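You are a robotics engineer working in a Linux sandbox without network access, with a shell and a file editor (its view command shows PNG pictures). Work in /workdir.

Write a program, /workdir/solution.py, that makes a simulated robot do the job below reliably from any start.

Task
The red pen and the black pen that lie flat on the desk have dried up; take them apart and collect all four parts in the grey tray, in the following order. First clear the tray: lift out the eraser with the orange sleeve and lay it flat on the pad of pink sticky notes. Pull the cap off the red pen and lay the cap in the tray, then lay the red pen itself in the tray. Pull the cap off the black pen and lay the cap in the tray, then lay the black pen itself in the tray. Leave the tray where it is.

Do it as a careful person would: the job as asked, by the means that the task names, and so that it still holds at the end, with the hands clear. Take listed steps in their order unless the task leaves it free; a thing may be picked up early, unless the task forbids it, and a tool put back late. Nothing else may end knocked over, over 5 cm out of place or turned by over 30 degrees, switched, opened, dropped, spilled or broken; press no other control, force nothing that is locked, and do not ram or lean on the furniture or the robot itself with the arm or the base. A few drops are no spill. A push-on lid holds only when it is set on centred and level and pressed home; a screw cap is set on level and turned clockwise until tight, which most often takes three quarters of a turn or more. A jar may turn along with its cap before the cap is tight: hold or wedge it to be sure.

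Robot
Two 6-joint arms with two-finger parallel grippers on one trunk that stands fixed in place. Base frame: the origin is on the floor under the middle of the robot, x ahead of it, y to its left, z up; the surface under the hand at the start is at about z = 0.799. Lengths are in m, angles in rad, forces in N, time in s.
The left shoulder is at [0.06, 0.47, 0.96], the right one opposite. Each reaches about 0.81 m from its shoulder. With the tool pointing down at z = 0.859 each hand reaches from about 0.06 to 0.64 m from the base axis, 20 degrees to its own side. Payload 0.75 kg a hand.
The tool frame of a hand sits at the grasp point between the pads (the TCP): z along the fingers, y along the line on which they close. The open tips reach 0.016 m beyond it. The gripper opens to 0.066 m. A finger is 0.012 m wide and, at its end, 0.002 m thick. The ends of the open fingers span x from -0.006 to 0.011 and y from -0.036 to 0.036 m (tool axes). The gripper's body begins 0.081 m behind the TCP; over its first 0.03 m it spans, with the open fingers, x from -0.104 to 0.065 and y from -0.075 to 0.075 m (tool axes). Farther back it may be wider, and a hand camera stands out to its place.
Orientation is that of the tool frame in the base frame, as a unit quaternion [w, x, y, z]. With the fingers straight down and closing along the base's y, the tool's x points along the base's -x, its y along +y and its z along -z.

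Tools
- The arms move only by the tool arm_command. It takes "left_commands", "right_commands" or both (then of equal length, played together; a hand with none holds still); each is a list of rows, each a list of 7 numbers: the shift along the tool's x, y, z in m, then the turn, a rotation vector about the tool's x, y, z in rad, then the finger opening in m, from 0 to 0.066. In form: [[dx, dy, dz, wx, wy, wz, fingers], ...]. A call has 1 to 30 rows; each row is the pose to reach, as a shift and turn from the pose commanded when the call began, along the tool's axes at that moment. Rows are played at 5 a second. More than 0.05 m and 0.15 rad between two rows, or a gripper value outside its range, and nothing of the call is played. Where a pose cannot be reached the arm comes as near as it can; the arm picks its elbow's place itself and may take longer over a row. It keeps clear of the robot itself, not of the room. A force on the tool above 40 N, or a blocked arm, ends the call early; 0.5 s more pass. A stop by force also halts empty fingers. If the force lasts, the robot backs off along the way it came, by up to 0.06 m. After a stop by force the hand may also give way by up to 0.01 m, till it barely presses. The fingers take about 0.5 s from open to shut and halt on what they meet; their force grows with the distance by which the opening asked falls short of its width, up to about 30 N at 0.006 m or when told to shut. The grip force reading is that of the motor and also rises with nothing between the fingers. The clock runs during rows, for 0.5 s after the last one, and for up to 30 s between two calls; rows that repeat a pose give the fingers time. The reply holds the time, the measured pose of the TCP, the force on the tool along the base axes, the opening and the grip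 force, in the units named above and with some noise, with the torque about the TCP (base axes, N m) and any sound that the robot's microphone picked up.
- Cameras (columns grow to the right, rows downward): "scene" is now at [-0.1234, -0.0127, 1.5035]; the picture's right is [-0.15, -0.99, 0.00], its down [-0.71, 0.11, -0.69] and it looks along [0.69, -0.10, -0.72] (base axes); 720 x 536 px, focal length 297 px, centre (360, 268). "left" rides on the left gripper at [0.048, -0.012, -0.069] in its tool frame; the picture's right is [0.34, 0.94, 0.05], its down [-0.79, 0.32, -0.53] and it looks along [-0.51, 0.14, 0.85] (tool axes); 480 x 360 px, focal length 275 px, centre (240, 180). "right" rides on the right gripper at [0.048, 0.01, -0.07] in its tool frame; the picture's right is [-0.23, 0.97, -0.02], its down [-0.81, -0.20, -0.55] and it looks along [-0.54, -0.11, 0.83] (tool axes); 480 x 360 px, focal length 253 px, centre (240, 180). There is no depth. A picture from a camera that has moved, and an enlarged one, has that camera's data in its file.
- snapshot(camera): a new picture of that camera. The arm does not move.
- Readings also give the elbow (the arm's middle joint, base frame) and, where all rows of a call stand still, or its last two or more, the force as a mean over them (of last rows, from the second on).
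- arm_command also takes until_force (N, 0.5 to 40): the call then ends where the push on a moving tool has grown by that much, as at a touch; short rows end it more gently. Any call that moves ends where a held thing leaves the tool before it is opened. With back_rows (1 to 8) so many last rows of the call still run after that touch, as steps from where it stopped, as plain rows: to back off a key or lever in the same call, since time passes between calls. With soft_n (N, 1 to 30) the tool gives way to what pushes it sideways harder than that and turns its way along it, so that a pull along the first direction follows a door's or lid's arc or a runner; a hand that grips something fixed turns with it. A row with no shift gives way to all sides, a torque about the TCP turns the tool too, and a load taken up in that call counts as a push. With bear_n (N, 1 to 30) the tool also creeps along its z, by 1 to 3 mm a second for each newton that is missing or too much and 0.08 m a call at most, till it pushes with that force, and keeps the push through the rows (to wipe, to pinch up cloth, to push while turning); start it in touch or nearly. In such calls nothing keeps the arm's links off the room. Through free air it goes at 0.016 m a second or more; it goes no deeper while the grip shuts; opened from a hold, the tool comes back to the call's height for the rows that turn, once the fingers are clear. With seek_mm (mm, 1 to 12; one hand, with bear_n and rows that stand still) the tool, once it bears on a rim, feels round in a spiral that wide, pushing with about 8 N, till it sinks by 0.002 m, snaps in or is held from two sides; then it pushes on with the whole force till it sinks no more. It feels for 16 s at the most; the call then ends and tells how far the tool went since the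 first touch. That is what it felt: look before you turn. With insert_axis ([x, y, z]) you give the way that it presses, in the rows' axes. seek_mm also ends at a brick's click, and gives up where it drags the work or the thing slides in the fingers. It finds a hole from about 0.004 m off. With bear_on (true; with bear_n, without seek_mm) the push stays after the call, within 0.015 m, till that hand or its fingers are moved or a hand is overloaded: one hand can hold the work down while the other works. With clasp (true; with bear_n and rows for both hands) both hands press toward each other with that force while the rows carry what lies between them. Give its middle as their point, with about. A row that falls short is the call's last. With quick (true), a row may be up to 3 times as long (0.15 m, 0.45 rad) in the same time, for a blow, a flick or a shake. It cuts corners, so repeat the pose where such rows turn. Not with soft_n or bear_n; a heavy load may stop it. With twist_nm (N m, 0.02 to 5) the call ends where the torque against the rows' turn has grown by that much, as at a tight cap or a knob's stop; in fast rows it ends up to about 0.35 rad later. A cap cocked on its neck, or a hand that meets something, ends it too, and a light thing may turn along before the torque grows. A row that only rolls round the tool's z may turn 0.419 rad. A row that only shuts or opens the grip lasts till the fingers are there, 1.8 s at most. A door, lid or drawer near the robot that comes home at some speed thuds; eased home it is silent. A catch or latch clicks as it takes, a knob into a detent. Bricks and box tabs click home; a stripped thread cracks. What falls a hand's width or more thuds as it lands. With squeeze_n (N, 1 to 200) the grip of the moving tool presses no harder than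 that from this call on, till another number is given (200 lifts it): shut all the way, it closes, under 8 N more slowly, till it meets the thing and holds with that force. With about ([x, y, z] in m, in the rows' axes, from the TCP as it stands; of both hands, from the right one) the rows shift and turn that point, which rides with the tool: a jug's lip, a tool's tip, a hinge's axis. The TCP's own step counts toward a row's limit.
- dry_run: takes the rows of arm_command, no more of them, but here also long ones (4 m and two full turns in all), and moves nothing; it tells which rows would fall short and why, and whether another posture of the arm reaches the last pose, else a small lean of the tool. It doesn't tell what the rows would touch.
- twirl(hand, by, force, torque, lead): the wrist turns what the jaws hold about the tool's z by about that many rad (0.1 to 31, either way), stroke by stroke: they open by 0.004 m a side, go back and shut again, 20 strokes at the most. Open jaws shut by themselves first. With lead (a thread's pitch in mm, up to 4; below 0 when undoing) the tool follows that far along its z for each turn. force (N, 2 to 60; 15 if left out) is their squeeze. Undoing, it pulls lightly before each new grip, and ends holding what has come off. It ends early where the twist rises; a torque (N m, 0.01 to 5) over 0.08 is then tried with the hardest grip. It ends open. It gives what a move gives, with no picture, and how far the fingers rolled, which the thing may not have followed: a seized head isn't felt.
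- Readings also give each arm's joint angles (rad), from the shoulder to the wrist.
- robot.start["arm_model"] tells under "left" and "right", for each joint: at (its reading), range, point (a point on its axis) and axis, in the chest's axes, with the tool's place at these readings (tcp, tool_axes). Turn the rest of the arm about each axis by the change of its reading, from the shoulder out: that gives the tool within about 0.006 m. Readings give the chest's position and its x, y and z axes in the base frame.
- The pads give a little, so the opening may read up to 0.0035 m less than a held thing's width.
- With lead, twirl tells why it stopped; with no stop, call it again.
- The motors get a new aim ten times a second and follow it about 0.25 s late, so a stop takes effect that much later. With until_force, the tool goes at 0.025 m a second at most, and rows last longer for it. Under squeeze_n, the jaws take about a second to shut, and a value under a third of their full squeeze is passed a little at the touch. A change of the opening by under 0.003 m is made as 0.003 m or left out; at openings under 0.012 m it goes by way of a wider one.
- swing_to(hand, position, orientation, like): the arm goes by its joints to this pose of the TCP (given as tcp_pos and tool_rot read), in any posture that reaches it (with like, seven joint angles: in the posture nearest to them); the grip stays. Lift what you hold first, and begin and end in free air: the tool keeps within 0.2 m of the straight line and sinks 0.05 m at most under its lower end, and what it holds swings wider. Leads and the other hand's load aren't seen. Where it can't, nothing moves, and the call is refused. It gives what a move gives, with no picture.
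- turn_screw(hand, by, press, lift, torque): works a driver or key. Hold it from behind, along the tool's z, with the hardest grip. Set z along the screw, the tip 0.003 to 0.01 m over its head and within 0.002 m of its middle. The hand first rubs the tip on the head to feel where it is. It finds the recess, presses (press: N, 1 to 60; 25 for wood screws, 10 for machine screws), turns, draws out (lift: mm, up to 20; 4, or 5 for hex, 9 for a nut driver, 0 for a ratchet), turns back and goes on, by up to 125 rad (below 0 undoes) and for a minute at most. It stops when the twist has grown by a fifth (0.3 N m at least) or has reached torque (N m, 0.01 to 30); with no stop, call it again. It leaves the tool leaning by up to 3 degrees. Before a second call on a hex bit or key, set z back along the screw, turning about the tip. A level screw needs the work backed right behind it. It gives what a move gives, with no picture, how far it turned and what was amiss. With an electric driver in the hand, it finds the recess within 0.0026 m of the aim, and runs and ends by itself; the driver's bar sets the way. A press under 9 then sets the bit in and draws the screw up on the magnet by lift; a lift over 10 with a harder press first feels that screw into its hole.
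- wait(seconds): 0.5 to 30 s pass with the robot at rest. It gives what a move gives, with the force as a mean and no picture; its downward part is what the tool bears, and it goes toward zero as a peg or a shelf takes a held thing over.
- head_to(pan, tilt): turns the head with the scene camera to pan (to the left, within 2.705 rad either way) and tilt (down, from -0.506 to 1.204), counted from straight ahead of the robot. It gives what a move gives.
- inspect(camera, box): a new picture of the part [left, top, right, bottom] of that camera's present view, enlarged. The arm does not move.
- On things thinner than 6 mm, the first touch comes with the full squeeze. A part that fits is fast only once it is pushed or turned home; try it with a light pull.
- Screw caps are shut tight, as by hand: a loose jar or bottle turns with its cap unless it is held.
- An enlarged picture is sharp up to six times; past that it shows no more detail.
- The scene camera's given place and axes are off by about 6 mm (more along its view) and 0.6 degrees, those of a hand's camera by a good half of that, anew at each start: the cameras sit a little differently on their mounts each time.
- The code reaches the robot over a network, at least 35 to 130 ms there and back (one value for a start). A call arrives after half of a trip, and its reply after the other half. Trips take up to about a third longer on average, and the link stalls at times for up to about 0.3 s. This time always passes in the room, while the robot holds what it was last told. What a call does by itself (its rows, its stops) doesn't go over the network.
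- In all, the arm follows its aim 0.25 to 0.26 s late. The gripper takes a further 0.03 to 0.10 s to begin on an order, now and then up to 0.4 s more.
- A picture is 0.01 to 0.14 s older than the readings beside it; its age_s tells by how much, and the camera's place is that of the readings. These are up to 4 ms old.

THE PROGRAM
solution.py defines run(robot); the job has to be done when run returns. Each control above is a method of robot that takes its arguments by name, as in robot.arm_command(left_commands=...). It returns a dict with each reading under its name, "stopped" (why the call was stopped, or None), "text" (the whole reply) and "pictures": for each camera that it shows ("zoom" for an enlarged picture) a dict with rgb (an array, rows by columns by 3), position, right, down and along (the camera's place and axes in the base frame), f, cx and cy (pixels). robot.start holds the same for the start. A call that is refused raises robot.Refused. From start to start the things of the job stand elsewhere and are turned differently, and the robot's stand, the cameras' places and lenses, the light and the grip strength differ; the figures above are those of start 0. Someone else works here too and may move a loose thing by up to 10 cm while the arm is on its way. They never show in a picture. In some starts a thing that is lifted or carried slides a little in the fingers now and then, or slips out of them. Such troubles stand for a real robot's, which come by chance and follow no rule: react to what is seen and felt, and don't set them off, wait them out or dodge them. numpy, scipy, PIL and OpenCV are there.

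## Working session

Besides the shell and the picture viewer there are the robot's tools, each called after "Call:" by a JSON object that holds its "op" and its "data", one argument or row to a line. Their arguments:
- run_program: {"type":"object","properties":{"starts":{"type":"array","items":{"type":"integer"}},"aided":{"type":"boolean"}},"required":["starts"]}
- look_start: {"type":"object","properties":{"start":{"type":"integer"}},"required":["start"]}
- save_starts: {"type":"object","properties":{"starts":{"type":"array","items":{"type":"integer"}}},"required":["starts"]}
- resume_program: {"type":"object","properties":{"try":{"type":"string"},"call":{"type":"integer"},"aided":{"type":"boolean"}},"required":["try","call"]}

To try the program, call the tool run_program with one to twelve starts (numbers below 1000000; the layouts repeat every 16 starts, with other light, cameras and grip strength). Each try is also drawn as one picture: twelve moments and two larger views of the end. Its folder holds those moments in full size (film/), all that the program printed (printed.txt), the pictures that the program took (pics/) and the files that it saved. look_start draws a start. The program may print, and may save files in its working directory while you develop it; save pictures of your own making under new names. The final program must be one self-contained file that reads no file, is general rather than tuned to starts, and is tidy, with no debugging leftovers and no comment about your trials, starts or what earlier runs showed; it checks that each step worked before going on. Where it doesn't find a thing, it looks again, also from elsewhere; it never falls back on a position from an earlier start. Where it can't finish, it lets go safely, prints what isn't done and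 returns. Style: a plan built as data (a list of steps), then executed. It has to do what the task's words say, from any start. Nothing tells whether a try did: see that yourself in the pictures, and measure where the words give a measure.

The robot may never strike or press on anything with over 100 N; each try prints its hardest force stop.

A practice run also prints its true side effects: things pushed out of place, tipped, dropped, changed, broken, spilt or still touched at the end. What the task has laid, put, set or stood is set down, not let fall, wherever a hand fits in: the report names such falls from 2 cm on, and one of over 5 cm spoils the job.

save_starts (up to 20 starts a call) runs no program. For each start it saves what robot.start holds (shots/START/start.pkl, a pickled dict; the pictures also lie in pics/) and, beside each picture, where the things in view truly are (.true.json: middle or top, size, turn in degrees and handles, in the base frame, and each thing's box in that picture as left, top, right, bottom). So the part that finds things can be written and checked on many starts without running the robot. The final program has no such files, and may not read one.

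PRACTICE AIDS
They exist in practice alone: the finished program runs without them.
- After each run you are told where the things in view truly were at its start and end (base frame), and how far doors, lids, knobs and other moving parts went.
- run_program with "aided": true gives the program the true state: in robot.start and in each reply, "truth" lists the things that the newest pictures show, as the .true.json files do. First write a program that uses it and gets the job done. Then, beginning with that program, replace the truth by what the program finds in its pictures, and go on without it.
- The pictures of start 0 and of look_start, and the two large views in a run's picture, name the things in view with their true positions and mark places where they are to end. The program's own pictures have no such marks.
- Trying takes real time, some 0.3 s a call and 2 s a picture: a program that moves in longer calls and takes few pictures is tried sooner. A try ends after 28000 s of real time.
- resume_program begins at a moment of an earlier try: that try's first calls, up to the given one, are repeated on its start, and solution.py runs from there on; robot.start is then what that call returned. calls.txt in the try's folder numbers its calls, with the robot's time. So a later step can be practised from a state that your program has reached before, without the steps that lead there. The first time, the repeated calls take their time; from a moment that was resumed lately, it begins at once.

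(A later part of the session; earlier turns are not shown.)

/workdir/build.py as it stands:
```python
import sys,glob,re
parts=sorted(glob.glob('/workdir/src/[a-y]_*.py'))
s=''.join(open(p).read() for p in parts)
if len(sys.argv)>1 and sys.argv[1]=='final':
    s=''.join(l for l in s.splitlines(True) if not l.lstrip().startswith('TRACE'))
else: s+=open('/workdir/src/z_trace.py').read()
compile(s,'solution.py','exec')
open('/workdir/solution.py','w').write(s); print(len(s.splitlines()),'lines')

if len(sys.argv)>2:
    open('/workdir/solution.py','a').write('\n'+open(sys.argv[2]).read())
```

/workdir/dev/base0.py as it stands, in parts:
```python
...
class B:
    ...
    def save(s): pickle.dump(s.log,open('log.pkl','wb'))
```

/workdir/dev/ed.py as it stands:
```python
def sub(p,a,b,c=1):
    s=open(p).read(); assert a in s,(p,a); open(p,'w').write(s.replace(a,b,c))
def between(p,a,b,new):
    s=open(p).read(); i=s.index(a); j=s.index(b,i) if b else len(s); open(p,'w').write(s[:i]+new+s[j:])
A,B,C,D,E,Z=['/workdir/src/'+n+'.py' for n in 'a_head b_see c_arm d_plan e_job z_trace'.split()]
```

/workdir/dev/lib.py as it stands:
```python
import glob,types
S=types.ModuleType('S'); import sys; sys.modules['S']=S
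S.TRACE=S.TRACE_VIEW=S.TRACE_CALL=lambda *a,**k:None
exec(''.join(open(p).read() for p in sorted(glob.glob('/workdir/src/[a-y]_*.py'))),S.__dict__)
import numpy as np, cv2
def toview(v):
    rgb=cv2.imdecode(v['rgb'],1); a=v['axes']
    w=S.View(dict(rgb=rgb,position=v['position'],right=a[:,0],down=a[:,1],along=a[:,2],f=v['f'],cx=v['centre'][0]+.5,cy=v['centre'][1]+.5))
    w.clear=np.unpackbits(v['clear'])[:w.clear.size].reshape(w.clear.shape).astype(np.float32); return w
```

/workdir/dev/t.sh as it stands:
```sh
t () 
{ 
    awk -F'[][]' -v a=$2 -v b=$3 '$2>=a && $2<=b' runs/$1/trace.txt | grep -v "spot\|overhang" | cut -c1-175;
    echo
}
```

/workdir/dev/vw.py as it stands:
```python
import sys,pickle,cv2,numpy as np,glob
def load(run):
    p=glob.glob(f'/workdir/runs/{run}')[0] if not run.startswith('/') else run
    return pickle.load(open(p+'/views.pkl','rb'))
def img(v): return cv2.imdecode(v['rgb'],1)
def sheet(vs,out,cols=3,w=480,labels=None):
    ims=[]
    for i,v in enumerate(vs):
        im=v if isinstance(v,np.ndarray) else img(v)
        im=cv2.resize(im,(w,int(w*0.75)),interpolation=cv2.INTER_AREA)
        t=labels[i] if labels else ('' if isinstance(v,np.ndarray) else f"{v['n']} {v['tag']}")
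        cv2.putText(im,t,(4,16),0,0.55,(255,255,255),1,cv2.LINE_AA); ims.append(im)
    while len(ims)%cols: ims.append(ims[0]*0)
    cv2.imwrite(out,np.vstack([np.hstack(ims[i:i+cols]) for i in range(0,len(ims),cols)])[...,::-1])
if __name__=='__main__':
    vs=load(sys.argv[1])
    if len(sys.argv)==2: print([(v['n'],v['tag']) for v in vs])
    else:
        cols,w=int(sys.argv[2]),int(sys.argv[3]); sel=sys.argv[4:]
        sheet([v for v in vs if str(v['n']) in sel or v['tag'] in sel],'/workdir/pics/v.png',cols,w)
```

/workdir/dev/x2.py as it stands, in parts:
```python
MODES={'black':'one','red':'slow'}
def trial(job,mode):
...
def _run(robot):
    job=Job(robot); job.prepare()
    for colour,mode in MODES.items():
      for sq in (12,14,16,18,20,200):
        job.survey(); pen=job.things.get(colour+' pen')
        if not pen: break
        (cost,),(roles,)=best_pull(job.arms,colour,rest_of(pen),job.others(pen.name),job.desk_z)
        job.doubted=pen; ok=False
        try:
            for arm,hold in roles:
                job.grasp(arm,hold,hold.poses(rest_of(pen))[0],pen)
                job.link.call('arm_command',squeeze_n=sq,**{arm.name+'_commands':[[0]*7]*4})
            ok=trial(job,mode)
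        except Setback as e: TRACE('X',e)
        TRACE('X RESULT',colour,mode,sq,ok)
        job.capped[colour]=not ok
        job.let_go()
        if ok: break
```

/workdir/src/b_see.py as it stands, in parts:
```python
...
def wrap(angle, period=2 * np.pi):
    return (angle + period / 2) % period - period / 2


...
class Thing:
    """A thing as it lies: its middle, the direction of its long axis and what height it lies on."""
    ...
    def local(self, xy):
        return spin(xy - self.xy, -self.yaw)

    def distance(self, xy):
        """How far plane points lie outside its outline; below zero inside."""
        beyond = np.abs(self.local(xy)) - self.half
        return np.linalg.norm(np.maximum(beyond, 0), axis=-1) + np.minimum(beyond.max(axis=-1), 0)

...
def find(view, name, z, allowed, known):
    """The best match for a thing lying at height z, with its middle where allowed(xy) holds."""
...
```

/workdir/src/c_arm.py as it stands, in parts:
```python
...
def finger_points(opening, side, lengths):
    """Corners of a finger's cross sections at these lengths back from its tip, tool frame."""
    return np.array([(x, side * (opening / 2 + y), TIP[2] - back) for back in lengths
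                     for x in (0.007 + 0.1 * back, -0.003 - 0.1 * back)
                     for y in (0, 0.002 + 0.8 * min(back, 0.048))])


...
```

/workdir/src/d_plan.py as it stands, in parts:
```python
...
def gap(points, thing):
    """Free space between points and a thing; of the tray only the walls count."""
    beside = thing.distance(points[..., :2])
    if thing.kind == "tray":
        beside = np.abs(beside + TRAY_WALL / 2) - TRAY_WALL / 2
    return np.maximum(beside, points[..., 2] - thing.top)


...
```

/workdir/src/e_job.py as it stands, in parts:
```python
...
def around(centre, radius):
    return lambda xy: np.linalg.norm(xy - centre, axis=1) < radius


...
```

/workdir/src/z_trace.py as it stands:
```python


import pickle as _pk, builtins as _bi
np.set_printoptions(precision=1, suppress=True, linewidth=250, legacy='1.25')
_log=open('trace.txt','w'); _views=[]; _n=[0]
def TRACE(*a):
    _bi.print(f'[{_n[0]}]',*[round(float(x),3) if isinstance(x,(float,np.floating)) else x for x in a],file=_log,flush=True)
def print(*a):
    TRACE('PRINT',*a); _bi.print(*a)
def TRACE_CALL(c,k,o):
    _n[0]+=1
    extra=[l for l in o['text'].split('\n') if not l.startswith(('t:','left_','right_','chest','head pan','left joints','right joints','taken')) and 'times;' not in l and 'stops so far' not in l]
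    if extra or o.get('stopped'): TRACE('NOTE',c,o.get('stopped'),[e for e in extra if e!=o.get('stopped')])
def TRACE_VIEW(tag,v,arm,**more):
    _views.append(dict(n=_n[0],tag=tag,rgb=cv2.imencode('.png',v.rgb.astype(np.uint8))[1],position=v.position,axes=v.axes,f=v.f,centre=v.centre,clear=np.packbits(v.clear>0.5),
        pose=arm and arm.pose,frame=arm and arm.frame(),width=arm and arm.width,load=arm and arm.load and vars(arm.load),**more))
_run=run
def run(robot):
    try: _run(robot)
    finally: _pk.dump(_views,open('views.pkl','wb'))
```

```bash
cd /workdir && source dev/t.sh; t 017_start13 338 385
```

```text
[338] X RESULT black one 200 True
[339]   move left [ 364.7 -156.8  807.9] [-90.3  -0.3  41.4] err [0.  1.5 1.5] [-0.2  0.2 -0.3] [1.5, -2.1, 5.1] 0.007
[340]   move left [ 364.7 -155.4  805.3] [-90.5  -0.1  41.2] err [-0.4  0.8 -0.6] [-0.1  0.2  0. ] [3.3, -5.1, 5.9] 0.007
[341]   move left [ 364.2 -154.6  800.7] [-90.6   0.1  41.2] err [-0.2  0.5 -0.9] [-0.  -0.1 -0.1] [2.7, -5.5, 5.5] 0.007
[342]   move left [ 364.  -154.   795.8] [-90.6   0.   41.1] err [-1.1  1.5 -1.3] [-0.3 -0.4 -0.4] [-9.9, 14.5, 6.7] 0.007
[343]   move right [ 369.1 -281.1  807.2] [89.8 -0.  41.5] err [-2.8 -0.8  0.7] [ 0.4 -0.1 -0. ] [3.2, 0.3, 6.2] 0.012
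[344]   move right [ 366.3 -281.9  803.8] [90.1 -0.2 41.5] err [-1.  -0.1  0.2] [-0.1  0.   0. ] [3.1, 0.3, 7.2] 0.012
[345]   move right [ 369.1 -281.1  800.1] [89.8 -0.  41.5] err [-1.2 -1.2 -1.8] [0.1 0.2 0.3] [-10.6, -2.3, 6.1] 0.012
[346]   move right [ 367.9 -282.4  795.4] [89.8  0.2 41.8] err [ 1.1 -0.4  0.1] [-0.3  0.2 -0.3] [-8.1, -1.9, 6.3] 0.012
[349]   move left [ 363.2 -153.8  862.4] [-90.6  -0.4  41. ] err [  0.2   2.1 -14.5] [ 0.3 -0.2 -0.8] [-0.2, 1.9, -9.3] 0.025
[350]   move left [ 363.2 -153.8  862.4] [-90.6  -0.4  41. ] err [ 0.1 -1.5  1. ] [-0.3  0.  -0.1] [-0.9, 0.1, -8.5] 0.025
[351]   move left [280.  470.  984.4] [-40.1   0.    0. ] err [ 0.1 -5.1 18.2] [ 0.3 -2.6  2.4] [3.4, -1.4, -8.9] 0.025
[352]   move right [ 369.9 -282.3  862.4] [89.7  0.1 41.7] err [ 0.2  0.1 -3.1] [-0.1  0.  -0.3] [-1.3, 1.0, -11.0] 0.03
[353]   move right [ 280.  -470.   984.4] [40.1  0.   0. ] err [4.5 1.6 6.4] [-0.   0.1  1. ] [-0.8, 1.3, -8.7] 0.03
[359]   move left [481.  -55.2 862.4] [-105.7    0.    36. ] err [ -6.4   6.7 -23.6] [ 0.1 -0.4 -1.8] [-13.1, 12.2, 3.0] 0.025
[360] NOTE arm_command None ['left hand out of reach, approached as far as the arm can: row 1 (row 1: joint 2 at its end (1 is at the shoulder); short by 0.026 m and 0.035 rad
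[360]   move left [481.  -55.2 862.4] [-105.7    0.    36. ] err [ -5.9   5.5 -22.5] [-0.  -0.2 -1.7] [-4.3, 5.3, 3.4] 0.025
[361] NOTE arm_command None ['left hand out of reach, approached as far as the arm can: row 1 (row 1: joint 2 at its end (1 is at the shoulder); short by 0.012 m and 0.017 rad
[361]   move left [481.  -55.2 862.4] [-105.7    0.    36. ] err [ -8.4   4.9 -25.3] [-0.1 -1.  -1.3] [6.3, -5.9, -0.7] 0.025
[362] NOTE arm_command None ['left hand out of reach, approached as far as the arm can: row 1 (row 1: joint 2 at its end (1 is at the shoulder); short by 0.028 m and 0.035 rad
[362]   move left [481.  -55.2 862.4] [-105.7    0.    36. ] err [-6.4  2.9 -6.2] [-0.1  0.1 -0.4] [-6.2, 6.2, 3.4] 0.025
[363] NOTE arm_command None ['left hand out of reach, approached as far as the arm can: row 1 (row 1: joint 2 at its end (1 is at the shoulder); short by 0.006 m and 0.017 rad
[363]   move left [481.  -55.2 862.4] [-105.7    0.    36. ] err [-5.7  3.1 -5.3] [-0.1  0.3 -0.4] [0.1, -0.2, 3.8] 0.025
[364] align 0.71 [-1.3 -0.8 -0.9] [-1.4 -1.6  2.3]
[365] NOTE arm_command None ['left hand out of reach, approached as far as the arm can: row 2 (row 2: joint 2 at its end (1 is at the shoulder); short by 0.009 m and 0.0 rad)'
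[365]   move left [474.2 -79.3 811.4] [-105.7    0.    36. ] err [-1.9 24.8 27.1] [-0.5  0.3  0.1] [5.7, -4.4, -2.0] 0.025
[366] NOTE arm_command None ['left hand out of reach, approached as far as the arm can: row 2 (row 2: joint 2 at its end (1 is at the shoulder); short by 0.013 m and 0.0 rad)'
[366]   move left [474.2 -79.3 811.4] [-105.7    0.    36. ] err [-3.6 22.8 18.5] [-0.3  0.1 -0. ] [8.1, -6.2, -2.3] 0.025
[367] NOTE arm_command None ['left hand out of reach, approached as far as the arm can: row 1 (row 1: joint 2 at its end (1 is at the shoulder); short by 0.006 m and 0.0 rad)'
[367]   move left [474.2 -79.3 811.4] [-105.7    0.    36. ] err [-4.3 21.5 16.3] [-0.2  0.2  0.1] [9.7, -7.6, -2.1] 0.025
[368] NOTE arm_command None ['left hand out of reach, approached as far as the arm can: row 1 (row 1: joint 2 at its end (1 is at the shoulder); short by 0.006 m and 0.0 rad)'
[368]   move left [474.2 -79.3 811.4] [-105.7    0.    36. ] err [-5.1 19.5 17.2] [-0.2  0.4  0.3] [6.8, -5.3, -1.9] 0.025
[369] NOTE arm_command None ['left hand out of reach, approached as far as the arm can: row 1 (row 1: joint 2 at its end (1 is at the shoulder); short by 0.005 m and 0.0 rad)'
[369]   move left [474.2 -79.3 811.4] [-105.7    0.    36. ] err [-5.2 18.5 15.6] [-0.1  0.6  0.3] [5.1, -4.6, -1.0] 0.025
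[369] X the left hand did not get where it was sent
[369] X RESULT red slow 12 False
[370] NOTE arm_command None ['left hand out of reach, approached as far as the arm can: row 3 (row 3: joint 2 at its end (1 is at the shoulder); short by 0.01 m and 0.0 rad)']
[370]   move left [469.  -60.7 862.4] [-105.7    0.6   36.3] err [-0.6 -0.2 -4.5] [0.1 0.5 0.3] [-0.7, 0.5, -7.5] 0.025
[371]   move left [280.  470.  984.4] [-40.1   0.    0. ] err [-2.9 -5.2 17.5] [ 0.3 -1.6  2.4] [9.4, -1.5, -1.4] 0.025
[378] NOTE arm_command None ['left hand out of reach, approached as far as the arm can: row 20 (row 20: joint 2 at its end (1 is at the shoulder); short by 0.006 m and 0.017 r
[378]   move left [481.2 -55.2 862.4] [-105.7    0.    36. ] err [ -6.8   9.1 -22.2] [ 0.7 -0.4 -1.8] [-15.7, 13.4, 1.6] 0.025
[379] NOTE arm_command None ['left hand out of reach, approached as far as the arm can: row 1 (row 1: joint 2 at its end (1 is at the shoulder); short by 0.022 m and 0.017 rad
[379]   move left [481.2 -55.2 862.4] [-105.7    0.    36. ] err [ -8.    8.5 -21.2] [ 0.6 -0.7 -1.5] [-4.2, 4.4, 3.3] 0.025
[380] NOTE arm_command None ['left hand out of reach, approached as far as the arm can: row 1 (row 1: joint 2 at its end (1 is at the shoulder); short by 0.02 m and 0.017 rad)
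[380]   move left [481.2 -55.2 862.4] [-105.7    0.    36. ] err [ -7.3   7.2 -16.1] [ 0.9 -0.5 -1.2] [-7.5, 7.2, 2.0] 0.025
[381] NOTE arm_command None ['left hand out of reach, approached as far as the arm can: row 1 (row 1: joint 2 at its end (1 is at the shoulder); short by 0.017 m and 0.017 rad
[381]   move left [481.2 -55.2 862.4] [-105.7    0.    36. ] err [-10.6   8.7 -33.9] [ 0.3 -1.6 -1.7] [10.3, -8.7, -3.8] 0.025
[382] NOTE arm_command None ['left hand out of reach, approached as far as the arm can: row 1 (row 1: joint 2 at its end (1 is at the shoulder); short by 0.01 m and 0.0 rad)']
[382]   move left [481.2 -55.2 862.4] [-105.7    0.    36. ] err [ -7.6   5.6 -13. ] [ 0.2 -0.1 -0.5] [-5.6, 4.7, 1.1] 0.025
[382] X the left hand did not get where it was sent
[382] X RESULT red slow 14 False
[383]   move left [473.5 -49.7 862.4] [-105.4   -0.1   35.5] err [ -4.    3.9 -24.3] [ 0.3 -2.  -0.9] [-0.9, -0.6, -7.6] 0.025
[384]   move left [473.5 -49.7 862.4] [-105.4   -0.1   35.5] err [-1.5  1.4  0.7] [ 0.1 -0.4 -0.1] [1.4, -0.8, -5.8] 0.025
[385]   move left [280.  470.  984.4] [-40.1   0.    0. ] err [ 4.8 -4.9 15.3] [-0.4 -1.5  2.6] [10.0, -1.0, -0.2] 0.025
```

```bash
cd /workdir && ls runs/017_start13/film; python3 - <<'EOF'
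from PIL import Image
import glob
f=sorted(glob.glob('/workdir/runs/017_start13/film/*'))
ims=[Image.open(x) for x in f[-4:]]
W=Image.new('RGB',(720*2,260*2))
for k,i in enumerate(ims): W.paste(i.resize((720,536)).crop((0,120,720,380)),((k%2)*720,(k//2)*260))
W.save('/workdir/pics/v.png')
import pickle
s=pickle.load(open('/workdir/shots/0/start.pkl','rb'))
import numpy as np
m=s['arm_model']['left']
for k,v in m.items(): print(k,np.round(v,3).tolist() if not isinstance(v,str) else v)
print([k for k in s])
EOF
```

```text
00_0s.png
01_20s.png
02_45s.png
03_72s.png
04_93s.png
05_115s.png
06_151s.png
07_192s.png
08_239s.png
09_317s.png
10_394s.png
11_475s.png
at [0.927, 0.399, 0.0, 1.227, -0.001, 1.531, 0.926]
range [[-3.054, 3.054], [-1.815, 1.222], [0.0, 0.0], [0.035, 3.107], [-3.054, 3.054], [-1.833, 2.199], [-3.054, 3.054]]
point [[0.06, 0.47, -0.048], [0.06, 0.47, 0.0], [0.06, 0.47, 0.0], [0.163, 0.333, 0.253], [0.283, 0.173, 0.242], [0.343, 0.093, 0.237], [0.342, 0.095, 0.132]]
axis [[0.0, 0.0, -1.0], [0.8, 0.6, 0.0], [0.0, 0.0, 0.0], [0.8, 0.6, 0.0], [-0.599, 0.799, 0.055], [0.8, 0.6, 0.001], [0.009, -0.012, 1.0]]Traceback (most recent call last):
  File "<stdin>", line 12, in <module>
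    return _wrapfunc(a, 'round', decimals=decimals, out=out)
    return _wrapit(obj, method, *args, **kwds)
    result = getattr(arr, method)(*args, **kwds)
numpy._core._exceptions._UFuncOutputCastingError: Cannot cast ufunc 'multiply' output from dtype('float64') to dtype('bool') with casting rule 'same_kind'
```

View /workdir/pics/v.png

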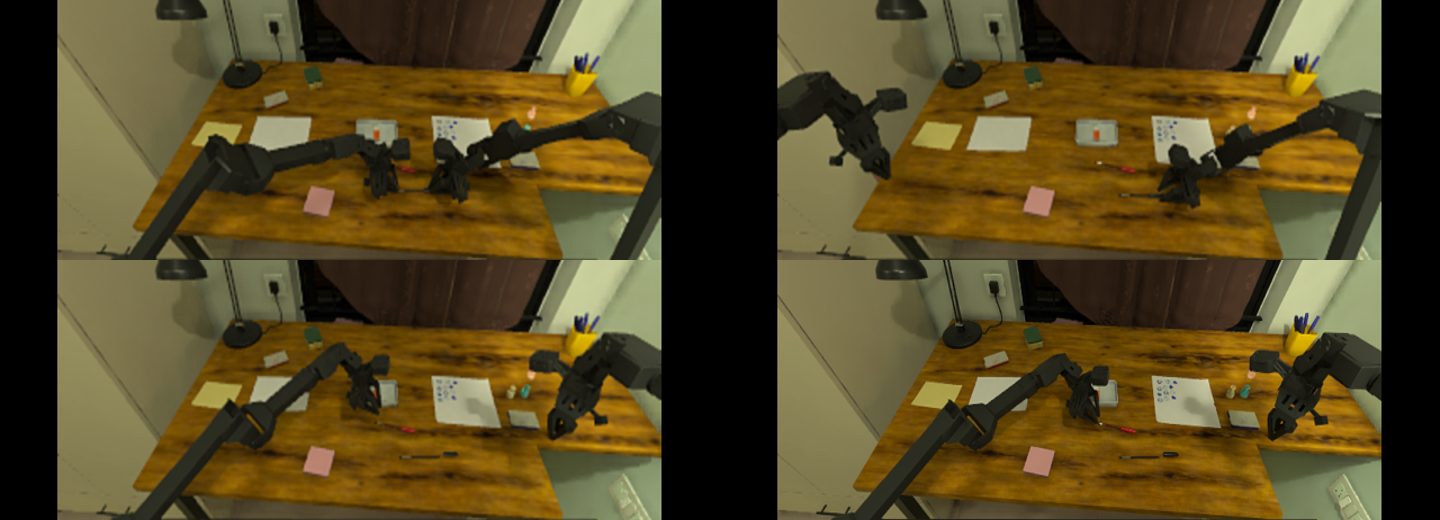

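```bash
cd /workdir && source dev/t.sh; t 016_start13 62 68; grep "desk\|pull cost" runs/016_start13/trace.txt runs/017_start13/trace.txt; cat dev/fric.py | head -40; python3 - <<'EOF'
import pickle
s=pickle.load(open('/workdir/shots/0/start.pkl','rb'))
print(s['arm_model']['left']); print([k for k in s])
EOF
```

```text
[62] STEP ('uncap', 'red') 0 t 71.7
[62] pull cost 1.145
[63]   move left [493.  -58.1 862.3] [-71.1   0.   41. ] err [ -8.2   6.5 -23.8] [-0.2  0.2 -2. ] [-14.4, 15.4, 3.8] 0.026
[64]   move left [493.  -58.1 862.3] [-71.1   0.   41. ] err [ 0.5 -2.1 -0.4] [-0.2  0.2  0.2] [-7.6, 5.8, -5.6] 0.026
[65] align 0.63 [-0.8 -1.2  2.7] [5.  7.8 4.9]
[65] still there? red pen 0.733 0.794
[66]   move left [501.1 -81.7 811.3] [-71.1   0.   41. ] err [-2.1  1.7 -2.7] [ 0.2 -0.   0.2] [-21.2, 22.4, 3.6] 0.026
[67]   move left [501.1 -81.7 811.3] [-71.1   0.   41. ] err [ 0.5 -0.6  0.3] [ 0.3 -0.1 -0.2] [-21.4, 24.7, 3.6] 0.026
[68] still there? red pen 0.412 0.733

runs/016_start13/trace.txt:[13] desk 794.315 [(array([-1.6,  2.5,  7.2]), array([ 0.5, -2.6,  1.1])), (array([-4.4,  3.1,  4.4]), array([ 1.1, -1.2, -1.1]))]
runs/016_start13/trace.txt:[62] pull cost 1.145
runs/016_start13/trace.txt:[172] pull cost 0.342
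runs/016_start13/trace.txt:[234] pull cost 0.342
runs/017_start13/trace.txt:[13] desk 794.419 [(array([-1.6,  2.5,  7.2]), array([ 0.2, -2.6,  1. ])), (array([-4.4,  3.1,  4.4]), array([ 1.1, -1.1, -1. ]))]
import sys; sys.path.insert(0,'dev')
from reg import *
J=[0,1,3,4,5,6]
class Kin:
    def __init__(s,m):
        s.q0=np.array(m['at'])[J]; s.pt=np.array(m['point'])[J]+[0,0,.96]; s.ax=np.array(m['axis'])[J]; s.p=np.array(m['tcp'])+[0,0,.96]; s.R=np.array(m['tool_axes']).T
    def fk(s,q):
        Q=np.eye(3);t=np.zeros(3);A=[];P=[]
        for a,p,d in zip(s.ax,s.pt,q-s.q0):
            A.append(Q@a);P.append(Q@p+t); E=Rot.from_rotvec(a*d).as_matrix(); t=t+Q@(p-E@p); Q=Q@E
        p=Q@s.p+t; A=np.array(A)
        return p,Q@s.R,np.vstack([np.cross(A,p-np.array(P)).T,A.T])
for st in sys.argv[1:]:
  Lg=pickle.load(open(f'runs/{st}/log.pkl','rb'))
  for h in ('left','right'):
    K=Kin(Lg[0][2]['arm_model'][h]); o=Lg[0][2]; pc=np.array(o[h+'_tcp_pos']); Rc=np.diag([-1.,1,-1]); qp=np.array(o[h+'_joint angles'])[J]
    E=[];D=[];Ge=[]
    for n,k,o in Lg:
        if n=='arm_command' and h+'_commands' in k:
            r=np.array(k[h+'_commands'][-1]); pc=pc+Rc@r[:3]; Rc=Rc@Rot.from_rotvec(r[3:6]).as_matrix()
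            q=np.array(o[h+'_joint angles'])[J]; p,R,Jc=K.fk(q)
            pm,Rm=np.array(o[h+'_tcp_pos']),mat(o[h+'_tool_rot'])
            e=np.linalg.solve(Jc,np.r_[pc-pm,Rot.from_matrix(Rc@Rm.T).as_rotvec()])
            if 'reach' in o['text'] or o['stopped']: break
            if len(sys.argv)==2 and h=='left': print(h,'dq',(q-qp)*1000,'e',e*1000,(pc-pm)*1000,'fk',(p-pm)*1000)
            E.append(e*1000);D.append((q-qp)*1000);qp=q
    E=np.array(E);D=np.array(D)
    print(st,h,len(E),'half',np.array([(np.median(E[D[:,j]>3,j])-np.median(E[D[:,j]<-3,j]))/2 for j in range(6)]),'mid',np.array([(np.median(E[D[:,j]>3,j])+np.median(E[D[:,j]<-3,j]))/2 for j in range(6)]))
{'at': [0.92712, 0.39863, 0.00017, 1.22732, -0.0007, 1.53083, 0.92572], 'range': [[-3.05433, 3.05433], [-1.81514, 1.22173], [0.0, 0.0], [0.03491, 3.10669], [-3.05433, 3.05433], [-1.8326, 2.19911], [-3.05433, 3.05433]], 'point': [[0.06, 0.47, -0.0481], [0.06, 0.47, 0.0], [0.06, 0.47, 0.0], [0.1628, 0.333, 0.2534], [0.2827, 0.1732, 0.2424], [0.3426, 0.0934, 0.2369], [0.3417, 0.0947, 0.1321]], 'axis': [[0.0, 0.0, -1.0], [0.7999, 0.6002, 0.0], [0.0, 0.0, 0.0], [0.7999, 0.6002, 0.0], [-0.5993, 0.7987, 0.0551], [0.7999, 0.6001, 0.0006], [0.0086, -0.0124, 0.9999]], 'slides': [False, False, False, False, False, False, False], 'tcp': [0.341, 0.0958, 0.0371], 'tool_axes': [[-1.0, 0.0006, 0.0078], [0.0007, 0.9999, 0.0124], [-0.0078, 0.0124, -0.9999]]}
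['stopped', 'text', 't', 'left_tcp_pos', 'left_tool_rot', 'left_contact_force', 'left_wrist_torque', 'left_width', 'left_gripper_force', 'left_joint angles', 'left_elbow', 'right_tcp_pos', 'right_tool_rot', 'right_contact_force', 'right_wrist_torque', 'right_width', 'right_gripper_force', 'right_joint angles', 'right_elbow', 'chest position', 'chest axes', 'head pan, tilt', 'pictures', 'arm_model']
```

```bash
cd /workdir && cat > dev/pulls.py <<'EOF'
import sys,re,glob,numpy as np
for d in sorted(sum([glob.glob('/workdir/runs/'+a+'*') for a in sys.argv[1:]],[])):
    try: L=open(d+'/trace.txt').read().splitlines()
    except: continue
    out=[];g=None
    for i,l in enumerate(L):
        if 'grasped' in l: g=float(l.split(') ')[1].split()[1])
        if 'NOTE' in l and 'pop' in l:
            p=[x for x in L[max(i-2,0):i] if '] pull ' in x]
            if p:
                k,q=[np.array(eval(x)) for x in re.findall(r'\[[^\]]*\]',p[-1])[-2:]]
                out.append(round(np.linalg.norm((q-k)[1:2])/2+1.7,1))
    if out: print(d.split('/')[-1],g,[float(x) for x in out],round(max(out)/g,2),end=' | ')
EOF
python3 dev/pulls.py 007 008 015 016
PYTHONPATH=dev python3 - <<'EOF'
from ed import *
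sub(Z,"    _n[0]+=1\n","    _n[0]+=1\n    _calls.append((c,k,{a:b for a,b in o.items() if a!='pictures'}))\n")
sub(Z,"_n=[0]","_n=[0]; _calls=[]")
sub(Z,"    try: _run(robot)\n    finally: _pk.dump(_views,open('views.pkl','wb'))","    _calls.append(('start',{},{a:b for a,b in robot.start.items() if a!='pictures'}))\n    try: _run(robot)\n    finally: _pk.dump(_views,open('views.pkl','wb')); _pk.dump(_calls,open('log.pkl','wb'))")
X='/workdir/dev/x2.py'
sub(X,"MODES={'black':'one','red':'slow'}","MODES={'black':'quick'}")
sub(X,"(12,14,16,18,20,200)","(12,14,16,18,20)")
EOF
python3 build.py exp dev/x2.py
```

```text
1352 linesTraceback (most recent call last):
  File "/workdir/dev/pulls.py", line 7, in <module>
    if 'grasped' in l: g=float(l.split(') ')[1].split()[1])
                         ~~~~~^^^^^^^^^^^^^^^^^^^^^^^^^^^^^
ValueError: could not convert string to float: '['
```

Call:
{"op": "run_program", "data": {
  "starts": [13],
  "aided": true
}}

```text
start 13: the program ran to its end; ended at 247 s after 219 calls; force stops 0; side effects: none; picture: runs/018_start13/film.png
truly, at the start (base frame, m): eraser middle [0.592, -0.062, 0.802], turned -2.0 degrees; pink sticky notes middle [0.346, 0.123, 0.798], turned 169.0 degrees; red pen middle [0.463, -0.113, 0.798], turned -16.0 degrees; grey stamp tray middle [0.592, -0.062, 0.804], turned -2.0 degrees; grey stamp tray top [0.592, -0.062, 0.797], turned -2.0 degrees; black pen middle [0.389, -0.095, 0.798], turned -13.0 degrees; black pen cap middle [0.378, -0.146, 0.799], turned -13.0 degrees; red pen cap middle [0.45, -0.163, 0.799], turned -16.0 degrees; stamped sheet middle [0.574, -0.38, 0.793], its own corners [[0.486, -0.265, 0.795], [0.463, -0.477, 0.793], [0.666, -0.497, 0.796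], [0.685, -0.283, 0.793]], 100% lying open; blank white sheet middle [0.603, 0.293, 0.793], its own corners [[0.531, 0.399, 0.796], [0.527, 0.19, 0.797], [0.675, 0.187, 0.793], [0.679, 0.397, 0.793]], 100% lying open; violet ink pad lid middle [0.487, -0.556, 0.805], turned to -0.0 degrees (shut 0.0, open 178.0); violet ink pad middle [0.488, -0.557, 0.798], turned -96.0 degrees
truly, at the end (base frame, m): pink sticky notes middle [0.346, 0.123, 0.798], turned 169.0 degrees; red pen middle [0.463, -0.113, 0.798], turned -16.0 degrees; grey stamp tray middle [0.592, -0.062, 0.804], turned -2.0 degrees; black pen middle [0.374, -0.212, 0.798], turned -9.0 degrees; red pen cap middle [0.45, -0.163, 0.799], turned -16.0 degrees; black pen cap middle [0.367, -0.263, 0.799], turned -9.0 degrees; violet ink pad lid middle [0.487, -0.556, 0.805], turned to -0.0 degrees (shut 0.0, open 178.0); violet ink pad middle [0.488, -0.557, 0.798], turned -96.0 degrees; stamped sheet middle [0.574, -0.38, 0.793], its own corners [[0.486, -0.265, 0.795], [0.463, -0.477, 0.793], [0.666, -0.497, 0.796], [0.685, -0.283, 0.793]], 100% lying open; cream stamp middle [0.593, -0.553, 0.812], turned 50.0 degrees; teal stamp middle [0.595, -0.605, 0.812], turned 62.0 degrees; teal stamp cap middle [0.595, -0.605, 0.798], turned 62.0 degrees
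truly, parts that move: violet ink pad lid turns from 0 (shut) to 178 (open) degrees: -0 at the start, -0 to -0 on the way, -0 at the end
the black cap slipped out of the right hand
the black cap slipped out of the right hand
the black cap slipped out of the right hand
```

```bash
cd /workdir && grep "\] X\|PRINT" runs/018_start13/trace.txt | grep -v "X slow -\?0\.. False" | cut -c1-220
```

```text
[50] X quick 68.0 False stopped in row 1 (right hand): the held thing left the tool; [397.9 -62.2 810.4] [ 364.  -211.1  810.7] [5.6, -6.1, 1.1] [-3.8, -0.9, -0.2] 10.5 17.3
[52] X RESULT black quick 12 False
[56] PRINT the black cap slipped out of the right hand
[100] X quick 65.8 False stopped in row 1 (right hand): the held thing left the tool; [394.  -94.  809.2] [ 364.8 -238.2  811.4] [4.8, -6.0, -0.1] [1.4, -0.5, 0.6] 17.5 17.2
[102] X RESULT black quick 14 False
[105] PRINT the black cap slipped out of the right hand
[148] X quick 68.4 False stopped in row 1 (right hand): the held thing left the tool; [ 390.1 -104.6  808.4] [ 365.2 -253.2  809.8] [3.6, -4.5, 0.5] [-3.8, 0.3, 0.8] 12.9 1.9
[150] X RESULT black quick 16 False
[152] PRINT the black cap slipped out of the right hand
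[195] X quick 43.4 False  [ 374.6 -133.5  810.9] [ 362.2 -255.8  812.3] [-1.9, -10.4, -6.3] [10.7, 18.4, -10.6] 19.0 21.8
[198] X the black barrel slipped out of the left hand
[198] X RESULT black quick 18 False
[219] X the left hand did not get where it was sent
[219] X RESULT black quick 20 False
```

```bash
cd /workdir && python3 dev/pulls.py 015 016; python3 dev/vw.py 018_start13 4 320 after
```

```text
015_start1 19.8 [29.2, 21.5] 1.47 | 015_start4 24.4 [23.8, 26.3] 1.08 | 015_start6 33.2 [18.2, 18.0] 0.55 | 015_start7 30.9 [21.6, 24.9] 0.81 | 015_start8 20.8 [18.6, 20.8] 1.0 | 016_start10 28.9 [17.9, 19.6] 0.68 | 016_start11 33.4 [25.4, 20.6] 0.76 | 016_start12 32.8 [20.2, 22.2] 0.68 | 016_start13 21.8 [17.8, 22.9] 1.05 | 016_start14 28.3 [20.5, 19.3] 0.72 | 016_start15 32.9 [24.0, 17.0] 0.73 | 016_start3 28.0 [15.0, 24.6] 0.88 | 016_start9 26.8 [17.2, 14.9] 0.64 | 
```

View /workdir/pics/v.png

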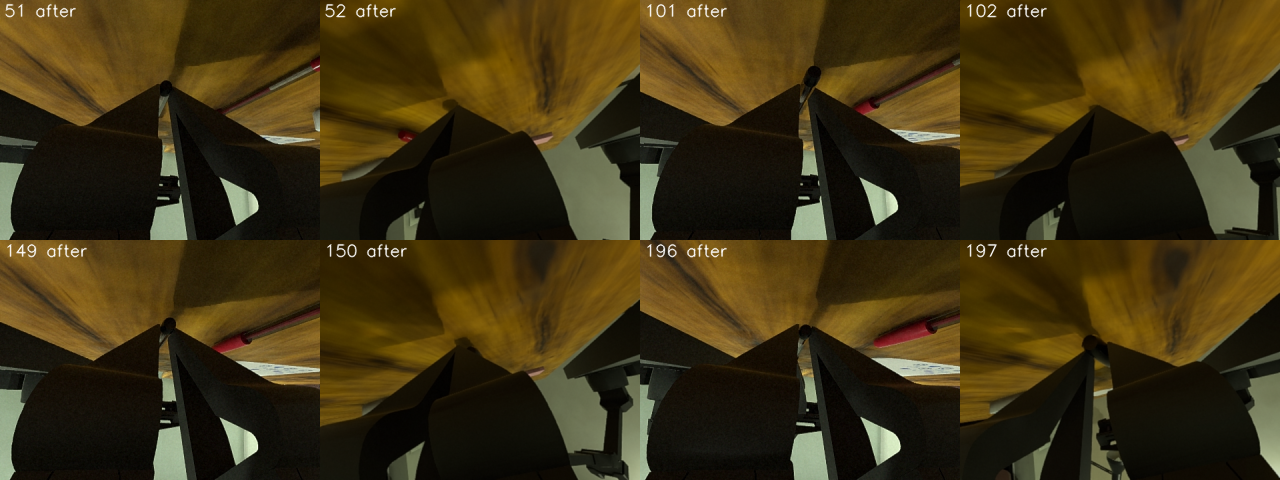

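```bash
cd /workdir && cat > dev/fric2.py <<'EOF'
import sys,pickle,numpy as np
from scipy.spatial.transform import Rotation as Rot
np.set_printoptions(precision=2,suppress=True,linewidth=200)
J=[0,1,3,4,5,6]
def mat(q): return Rot.from_quat([*q[1:],q[0]]).as_matrix()
class Kin:
    def __init__(s,m):
        s.q0=np.array(m['at'])[J]; s.pt=np.array(m['point'])[J]+[0,0,.96]; s.ax=np.array(m['axis'])[J]; s.p=np.array(m['tcp'])+[0,0,.96]; s.R=np.array(m['tool_axes']).T
    def fk(s,q):
        Q=np.eye(3);t=np.zeros(3);A=[];P=[]
        for a,p,d in zip(s.ax,s.pt,q-s.q0):
            A.append(Q@a);P.append(Q@p+t); E=Rot.from_rotvec(a*d).as_matrix(); t=t+Q@(p-E@p); Q=Q@E
        p=Q@s.p+t; A=np.array(A); s.P=np.array(P); s.A=A
        return p,Q@s.R,np.vstack([np.cross(A,p-np.array(P)).T,A.T])
def table(run,h):
    Lg=pickle.load(open(f'/workdir/runs/{run}/log.pkl','rb'))
    K=Kin(Lg[0][2]['arm_model'][h]); o=Lg[0][2]; pc=np.array(o[h+'_tcp_pos']); Rc=mat(o[h+'_tool_rot']); qp=np.array(o[h+'_joint angles'])[J]
    T=[]; seg=0
    for i,(n,k,o) in enumerate(Lg):
        if n=='arm_command' and h+'_commands' in k:
            r=np.array(k[h+'_commands'][-1]); pc=pc+Rc@r[:3]; Rc=Rc@Rot.from_rotvec(r[3:6]).as_matrix()
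            q=np.array(o[h+'_joint angles'])[J]; p,R,Jc=K.fk(q)
            pm,Rm=np.array(o[h+'_tcp_pos']),mat(o[h+'_tool_rot'])
            if 'reach' in o['text'] or o['stopped']: break
            e=np.linalg.solve(Jc,np.r_[pc-pm,Rot.from_matrix(Rc@Rm.T).as_rotvec()])
            tau=Jc.T@np.r_[o[h+'_contact_force'],o[h+'_wrist_torque']]
            lever=[[np.cross(K.A[j],x-K.P[j])[2] for x in (K.P[2],K.P[4],p)] for j in range(6)]
            T.append(dict(i=i,e=e*1000,tau=tau,dq=(q-qp)*1000,lever=np.array(lever),Jinv=np.linalg.inv(Jc)));qp=q
    return T
if __name__=='__main__':
  for st in sys.argv[1:]:
    for h in ('left','right'):
        T=table(st,h); print(h,len(T))
        for t in T[:30]: print(t['i'],t['dq'].round(),t['e'].round(1),t['tau'])
EOF
python3 dev/fric2.py 018_start13
```

```text
left 16
2 [ -899.  -736.   881.    14.  -163. -1594.] [  9.6  -9.8   1.3 -16.7   3.2   7.7] [ 0.06 -0.05 -2.59  0.14 -1.92  0.01]
8 [ 602.  597. -471.  -19. -104.  594.] [  9.2  19.5 -14.8 -12.1   6.6   9. ] [-0.27  1.12  5.24 -0.02  2.82  0.01]
10 [-541. -590.  497.  -42.   45. -592.] [  3.8  -8.2  -1.  -18.6   7.5   6.4] [ 0.25 -0.38 -4.42  0.16 -2.97  0.05]
19 [ 756. 1180. -963.  642. -489. -646.] [  2.7  14.5 -14.6   3.6  11.   -3.8] [ 1.97  1.1   5.57 -0.69  3.74 -0.04]
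20 [ -4.   1. -61.   4.  55.   9.] [ -3.  -28.6  -1.9  10.   -6.4  -6.6] [-0.13  3.65  1.94 -0.64  0.09 -0.09]
22 [  49.  147. -109.    1.  -23.    4.] [ 0.7 13.5 -9.2  5.6 -3.5 -2.1] [ 1.7   1.36  5.47 -0.52  4.26  0.02]
23 [  0.  23. -34. -10.  14.  12.] [-1.6  8.3  3.3  9.9 -8.  -5.6] [ 1.97  1.21  5.43 -0.4   4.12  0.08]
25 [  0.   2.   5.   7. -16.  -7.] [-1.2 12.7  2.4  5.4  2.3 -2.7] [ 0.43 -2.99 -1.32  0.28  0.12 -0.06]
26 [ 0.  7.  7.  2.  7. -2.] [-3.2  9.2  8.   6.8  1.2 -4.3] [-0.02 -3.27 -2.71  0.42 -1.01 -0.08]
27 [ 0.  6.  1.  1.  0. -3.] [-3.2  7.9 10.   8.4 -7.2 -7.7] [ 0.7  -2.83 -1.86  0.44 -0.12 -0.11]
28 [-2.  4.  0.  2. -3. -6.] [-2.7  9.8  8.8  8.2 -6.7 -5.9] [-0.24 -3.74 -2.47  0.42 -0.34 -0.06]
29 [ 0.  2.  0.  4.  0. -3.] [-1.2 12.5  7.8  4.8 -8.1 -1.7] [ 0.65 -3.32 -1.28  0.37  0.54 -0.04]
30 [-2.  0.  0.  0. -6.  0.] [-1.3  4.2  9.3  6.5 -5.1 -4.9] [ 0.45 -2.45 -1.97  0.44 -0.38 -0.06]
32 [ 0.  0.  0. -2.  2.  2.] [-1.1  5.2  6.8  5.8 -4.  -3.6] [ 1.56  0.57  4.16 -0.26  3.21  0.04]
48 [ 2.  0. -8.  0. 14.  5.] [ -2.8 -37.5   7.5  -0.3  -2.8   3.8] [ 1.11  4.89  2.68 -0.49  0.16 -0.07]
49 [  0. -11.  -4. -11.  12.  19.] [ -1.6 -41.    5.2   1.3  -4.   -3.4] [ 0.21  5.45  3.02 -0.58  0.09  0.06]
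right 17
4 [ -672.  -501.   609.     9.  -114. -1370.] [ -3.9 -14.9   4.1  -9.   -4.2  -6.4] [ 0.24 -0.07 -4.15  0.12 -2.22 -0.01]
11 [ 586.  594. -485.  -16. -103.  577.] [ 7.8 13.4 -8.4 -9.7 -0.4 11.3] [-0.33  1.16  5.18 -0.06  2.76 -0.03]
13 [-563. -603.  510.   -3.   40. -569.] [  6.1 -15.9   7.3  -9.8   2.2   7.9] [ 0.13 -0.29 -4.49  0.02 -3.05  0.01]
33 [ 549.  637.  -33.  972. -858. -904.] [  1.4  18.1 -13.9   2.8  -3.   -0.8] [ 0.59 -0.15  4.04 -0.71  1.89 -0.08]
34 [-19.   2. -33.  -7.  22.   7.] [  1.8 -19.8  -9.2   3.   -5.2   4.7] [ 0.18  4.25  3.31 -0.56 -0.01  0.03]
36 [  61.  168.  -42.  186.  -82. -174.] [  7.7  11.7  -7.5   4.8 -12.1  -1.1] [ 0.28 -0.86  3.06 -0.54  1.38 -0.06]
38 [  0.   9.   0.  23.  -8. -30.] [  7.   10.9  -1.9   0.8 -10.    6.6] [ 0.28 -1.28  1.42 -0.13  1.03  0.04]
39 [  2.   8.   0.  18.  -6. -21.] [ 5.8 14.7  1.1  3.3 -7.6  4.9] [-0.37 -2.24 -1.25  0.09  0.22 -0.09]
40 [  0.  12.   0.  17.  -3. -19.] [ 4.9 12.6  4.7 10.1 -7.8 -3.5] [-0.38 -1.86 -0.42  0.13  0.33  0.05]
41 [  0.  13.   0.  24.  -4. -25.] [  4.6  11.9   8.5  15.7  -8.2 -11.1] [-0.14 -2.61 -1.81  0.24  0.26 -0.05]
42 [  2.   3.   0.  16.  -3. -15.] [  2.7  13.1   8.3  13.4  -6.5 -10.6] [-0.52 -2.94 -2.52  0.29  0.02 -0.09]
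43 [  0.   4.   1.   9.   0. -11.] [  2.9  16.7   8.   21.   -8.5 -15.9] [-0.08 -3.33 -2.86  0.38  0.22 -0.08]
44 [  0.   0.   0.   9.   0. -10.] [  2.5  21.6   8.4  28.2  -9.1 -24.4] [ 0.04 -4.17 -1.98  0.25  0.64 -0.06]
45 [ 3.  0.  0. -2. -4.  8.] [  0.    9.5   5.2  14.9  -6.9 -17.4] [-1.09 -2.96 -1.83  0.17  0.12 -0.06]
47 [ -1.   0.   2.   5.   2. -12.] [ 1.2  9.3  5.2 12.7 -9.  -7.2] [ 0.36 -2.29 -2.44  0.29 -0.1  -0.1 ]
48 [  3. -13.  -2. -63.   2.  75.] [ -1.3 -26.4  -1.8  11.7  -1.9 -11.8] [ 0.81  4.29  2.46 -0.31 -0.15  0.03]
49 [  0. -15.  -3. -38.   7.  35.] [ -1.3 -30.9  -3.7   6.4  -0.5  -0.1] [ 0.11  4.63  2.95 -0.43 -0.32  0.05]
```

```bash
cd /workdir && cat > dev/gaps.py <<'EOF'
import sys,glob,re; sys.path[:0]=['/workdir/dev']
from lib import *; from vw import *
np.set_printoptions(precision=1,suppress=True,linewidth=200)
for d in sorted(sum([glob.glob('/workdir/runs/'+a+'*') for a in sys.argv[1:]],[])):
    L=open(d+'/trace.txt').read().splitlines(); T=[]
    for l in L:
        if 'spot tray (' in l:
            v=[float(x) for x in re.findall(r'-?[\d.]+',l.split('array')[1])]
            if v[-1]>0.6: T.append((int(l.split(']')[0][1:]),np.array(v[:2])))
    tray=None
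    for v in load(d):
        if v['tag']=='check' and v['thing']['name']=='tray': tray=S.Thing(**v['thing']); cv=v
        if v['tag']=='down' and tray and tray.distance(v['pose'][:2])<0:
            tcp,ax=v['frame']; pts=np.vstack([S.finger_points(v['width']+S.RELEASE_BY,s,np.linspace(0,0.048,25)) for s in (-1,1)])@ax.T+tcp
            mv=[t for t in T if t[0]>v['n']][0][1]-[t for t in T if t[0]<v['n']][-1][1]
            print(d[-7:],v['n'],v['load']['name'].ljust(12),'gap %.1f'%(S.gap(pts,tray).min()*1000),(v['pose'][:3]-[*tray.xy,tray.floor])*1000,np.degrees(v['pose'][3:]),'moved',mv)
EOF
python3 dev/gaps.py 016 | grep "cap"; python3 - <<'EOF'
import sys; sys.path.insert(0,'/workdir/dev')
from vw import *
out=[];lab=[]
for r in (10,11,12,13,14,15,3,9):
    vs=load(f'016_start{r}')
    v=[v for v in vs if v['tag']=='down' and v['load']['name']=='black cap'][-1]
    out.append(((img(v)/255.)**0.6*255).astype(np.uint8)); lab.append(str(r))
sheet(out,'/workdir/pics/v.png',4,340,lab)
EOF
```

```text
start10 129 red cap      gap 7.0 [ 14.9 -41.6   2.2] [65.4 -9.  36. ] moved [-1.   0.6]
start10 233 black cap    gap -0.6 [-18.7  42.7   9. ] [65.  -8.9 35.8] moved [-3.9  3.6]
start11 151 red cap      gap 8.3 [ 8.5 42.8  9.4] [ 80.9 -17.7  35.5] moved [0.1 0. ]
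start11 255 black cap    gap -1.3 [-10.2 -43.6   6.1] [96.  -9.2 36. ] moved [-6.6 -3. ]
start12 182 red cap      gap 4.1 [20.2 41.9  3.9] [-58.8   8.3  41. ] moved [0. 0.]
start12 330 black cap    gap -1.4 [-24.5 -38.8   8.2] [-73.7  18.3  41.9] moved [-5.1 -1.7]
start13 127 red cap      gap 1.5 [ 15.3 -42.6   1.2] [69.2  0.7 40.3] moved [0.2 0.1]
start13 297 black cap    gap -0.4 [-22.5  41.1   6.5] [69.2 -9.  35.6] moved [-4.5  1.9]
start14 204 red cap      gap 7.2 [ 2.2 45.4  3.6] [-47.7   9.4  31.5] moved [0.  0.2]
start14 350 black cap    gap -0.7 [ -5.8 -44.1   7. ] [-47.2   9.3  41.8] moved [-2.6 -2.7]
start15 184 red cap      gap 8.6 [ 12.1 -43.2   4.6] [60.7 -8.8 35.3] moved [0. 0.]
start15 326 black cap    gap -0.3 [-10.5  41.2   5.1] [ 61.1 -17.8  35.7] moved [-3.   2.1]
_start3 172 red cap      gap 4.9 [28.3 36.9  5.2] [-81.2  18.1  36.4] moved [ 0.1 -0.2]
_start3 281 black cap    gap 2.6 [-22.4 -36.8   4.7] [98.8 -8.6 35.7] moved [-0.3  0.3]
_start9 160 red cap      gap 8.0 [ 22.  -39.1   3.5] [74.8 -9.1 36. ] moved [0.  0.2]
_start9 273 black cap    gap -1.0 [-18.5  40.4   4.1] [75.  -8.8 41.2] moved [-1.2  0.1]
```

View /workdir/pics/v.png

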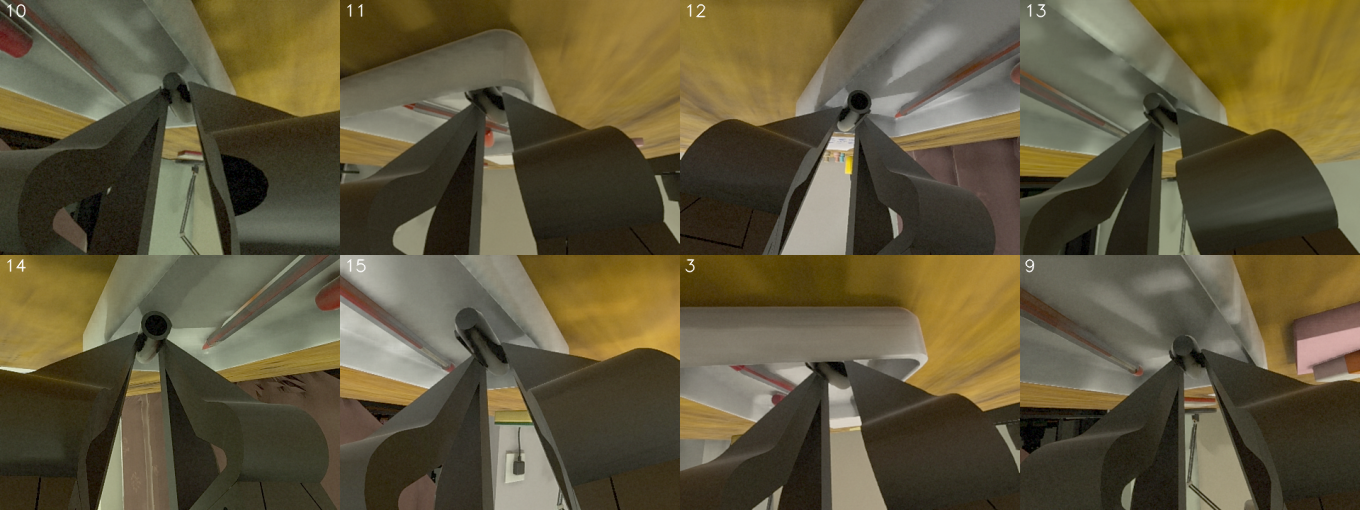

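```bash
cd /workdir && cat > dev/refit.py <<'EOF'
import sys,glob,re; sys.path[:0]=['/workdir/dev']
from lib import *; from vw import *
np.set_printoptions(precision=1,suppress=True,linewidth=200)
kind=sys.argv[1]
for d in sorted(sum([glob.glob('/workdir/runs/'+a+'*') for a in sys.argv[2:]],[])):
    out=[]
    for v in load(d):
        if v['tag']=='check' and v['thing']['name'].endswith(kind):
            th=S.Thing(**v['thing']); w=toview(v)
            f=S.find(w,th.name,th.z,S.around(th.xy,0.02),[])
            out.append(f"{v['n']}:"+('-' if not f else f"{th.local(f.xy)*1000} {np.degrees(S.wrap(f.yaw-th.yaw,np.pi)):.0f}d s{f.scale/th.scale:.2f} q{f.score:.2f}"))
    print(d[-7:],' | '.join(out))
EOF
python3 dev/refit.py eraser 016 015; python3 - <<'EOF'
import sys; sys.path.insert(0,'/workdir/dev')
from vw import *
vs=load('016_start13'); v2=load('016_start11')
print([(v['n'],v['tag']) for v in v2][:24])
sheet([v for v in vs if v['n'] in (14,58)]+[v for v in v2 if v['n'] in (14,64)],'/workdir/pics/v.png',2,600)
EOF
```

```text
_start1 38:[-0.6 -0.7] 1d s0.96 q1.00 | 41:[-0.1  0. ] 1d s0.97 q0.97
_start3 
_start4 38:[7.1 3.1] 4d s1.09 q1.00 | 40:[-10.7  -3.9] 4d s1.12 q0.82 | 60:[-0.2 -0.1] 1d s0.99 q1.00 | 63:[-2.3 -0. ] 1d s0.98 q0.90
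_start6 39:[-0.8 -1.3] -0d s0.98 q1.00 | 43:[-1.1 -0.9] 1d s0.99 q0.65
_start7 41:[-0.8  0.4] -1d s0.99 q1.00 | 44:[-20.8  -2.9] -2d s0.95 q0.72
_start8 39:[-0.8  0.6] -0d s0.98 q1.00 | 42:[2.6 0.8] -1d s1.03 q0.69
start10 36:[-0.8 -1.8] 1d s0.97 q1.00 | 38:[-6.  -1.5] 1d s0.89 q0.86
start11 36:- | 39:[ 2.  -0.8] 0d s0.99 q0.62
start12 35:- | 44:[-1.  0.] 0d s0.98 q1.00 | 46:[-2.1  0.4] 5d s0.95 q0.72
start13 31:[-0.5  0.1] -0d s0.98 q1.00 | 33:[-2.7  1.5] -0d s0.95 q0.94
start14 34:- | 37:[-4.9 -2.9] -0d s0.96 q0.78
start15 32:[-10.3  17.9] 85d s0.80 q0.68 | 38:-
_start3 34:[-0.7  1.7] -0d s0.98 q1.00 | 37:[-1.3  1.5] -1d s0.96 q0.55
_start9 31:[-0.8 -1.4] 0d s0.99 q1.00 | 33:[-15.7  -1.6] 1d s1.01 q0.78
[(7, 'zoom'), (9, 'left'), (12, 'right'), (14, 'zoom'), (15, 'zoom'), (16, 'zoom'), (17, 'zoom'), (18, 'zoom'), (21, 'right'), (34, 'right'), (36, 'right'), (36, 'check'), (39, 'check'), (46, 'held'), (50, 'right'), (50, 'check'), (58, 'down'), (64, 'zoom'), (65, 'zoom'), (66, 'zoom'), (67, 'zoom'), (68, 'zoom'), (71, 'left'), (71, 'check')]
```

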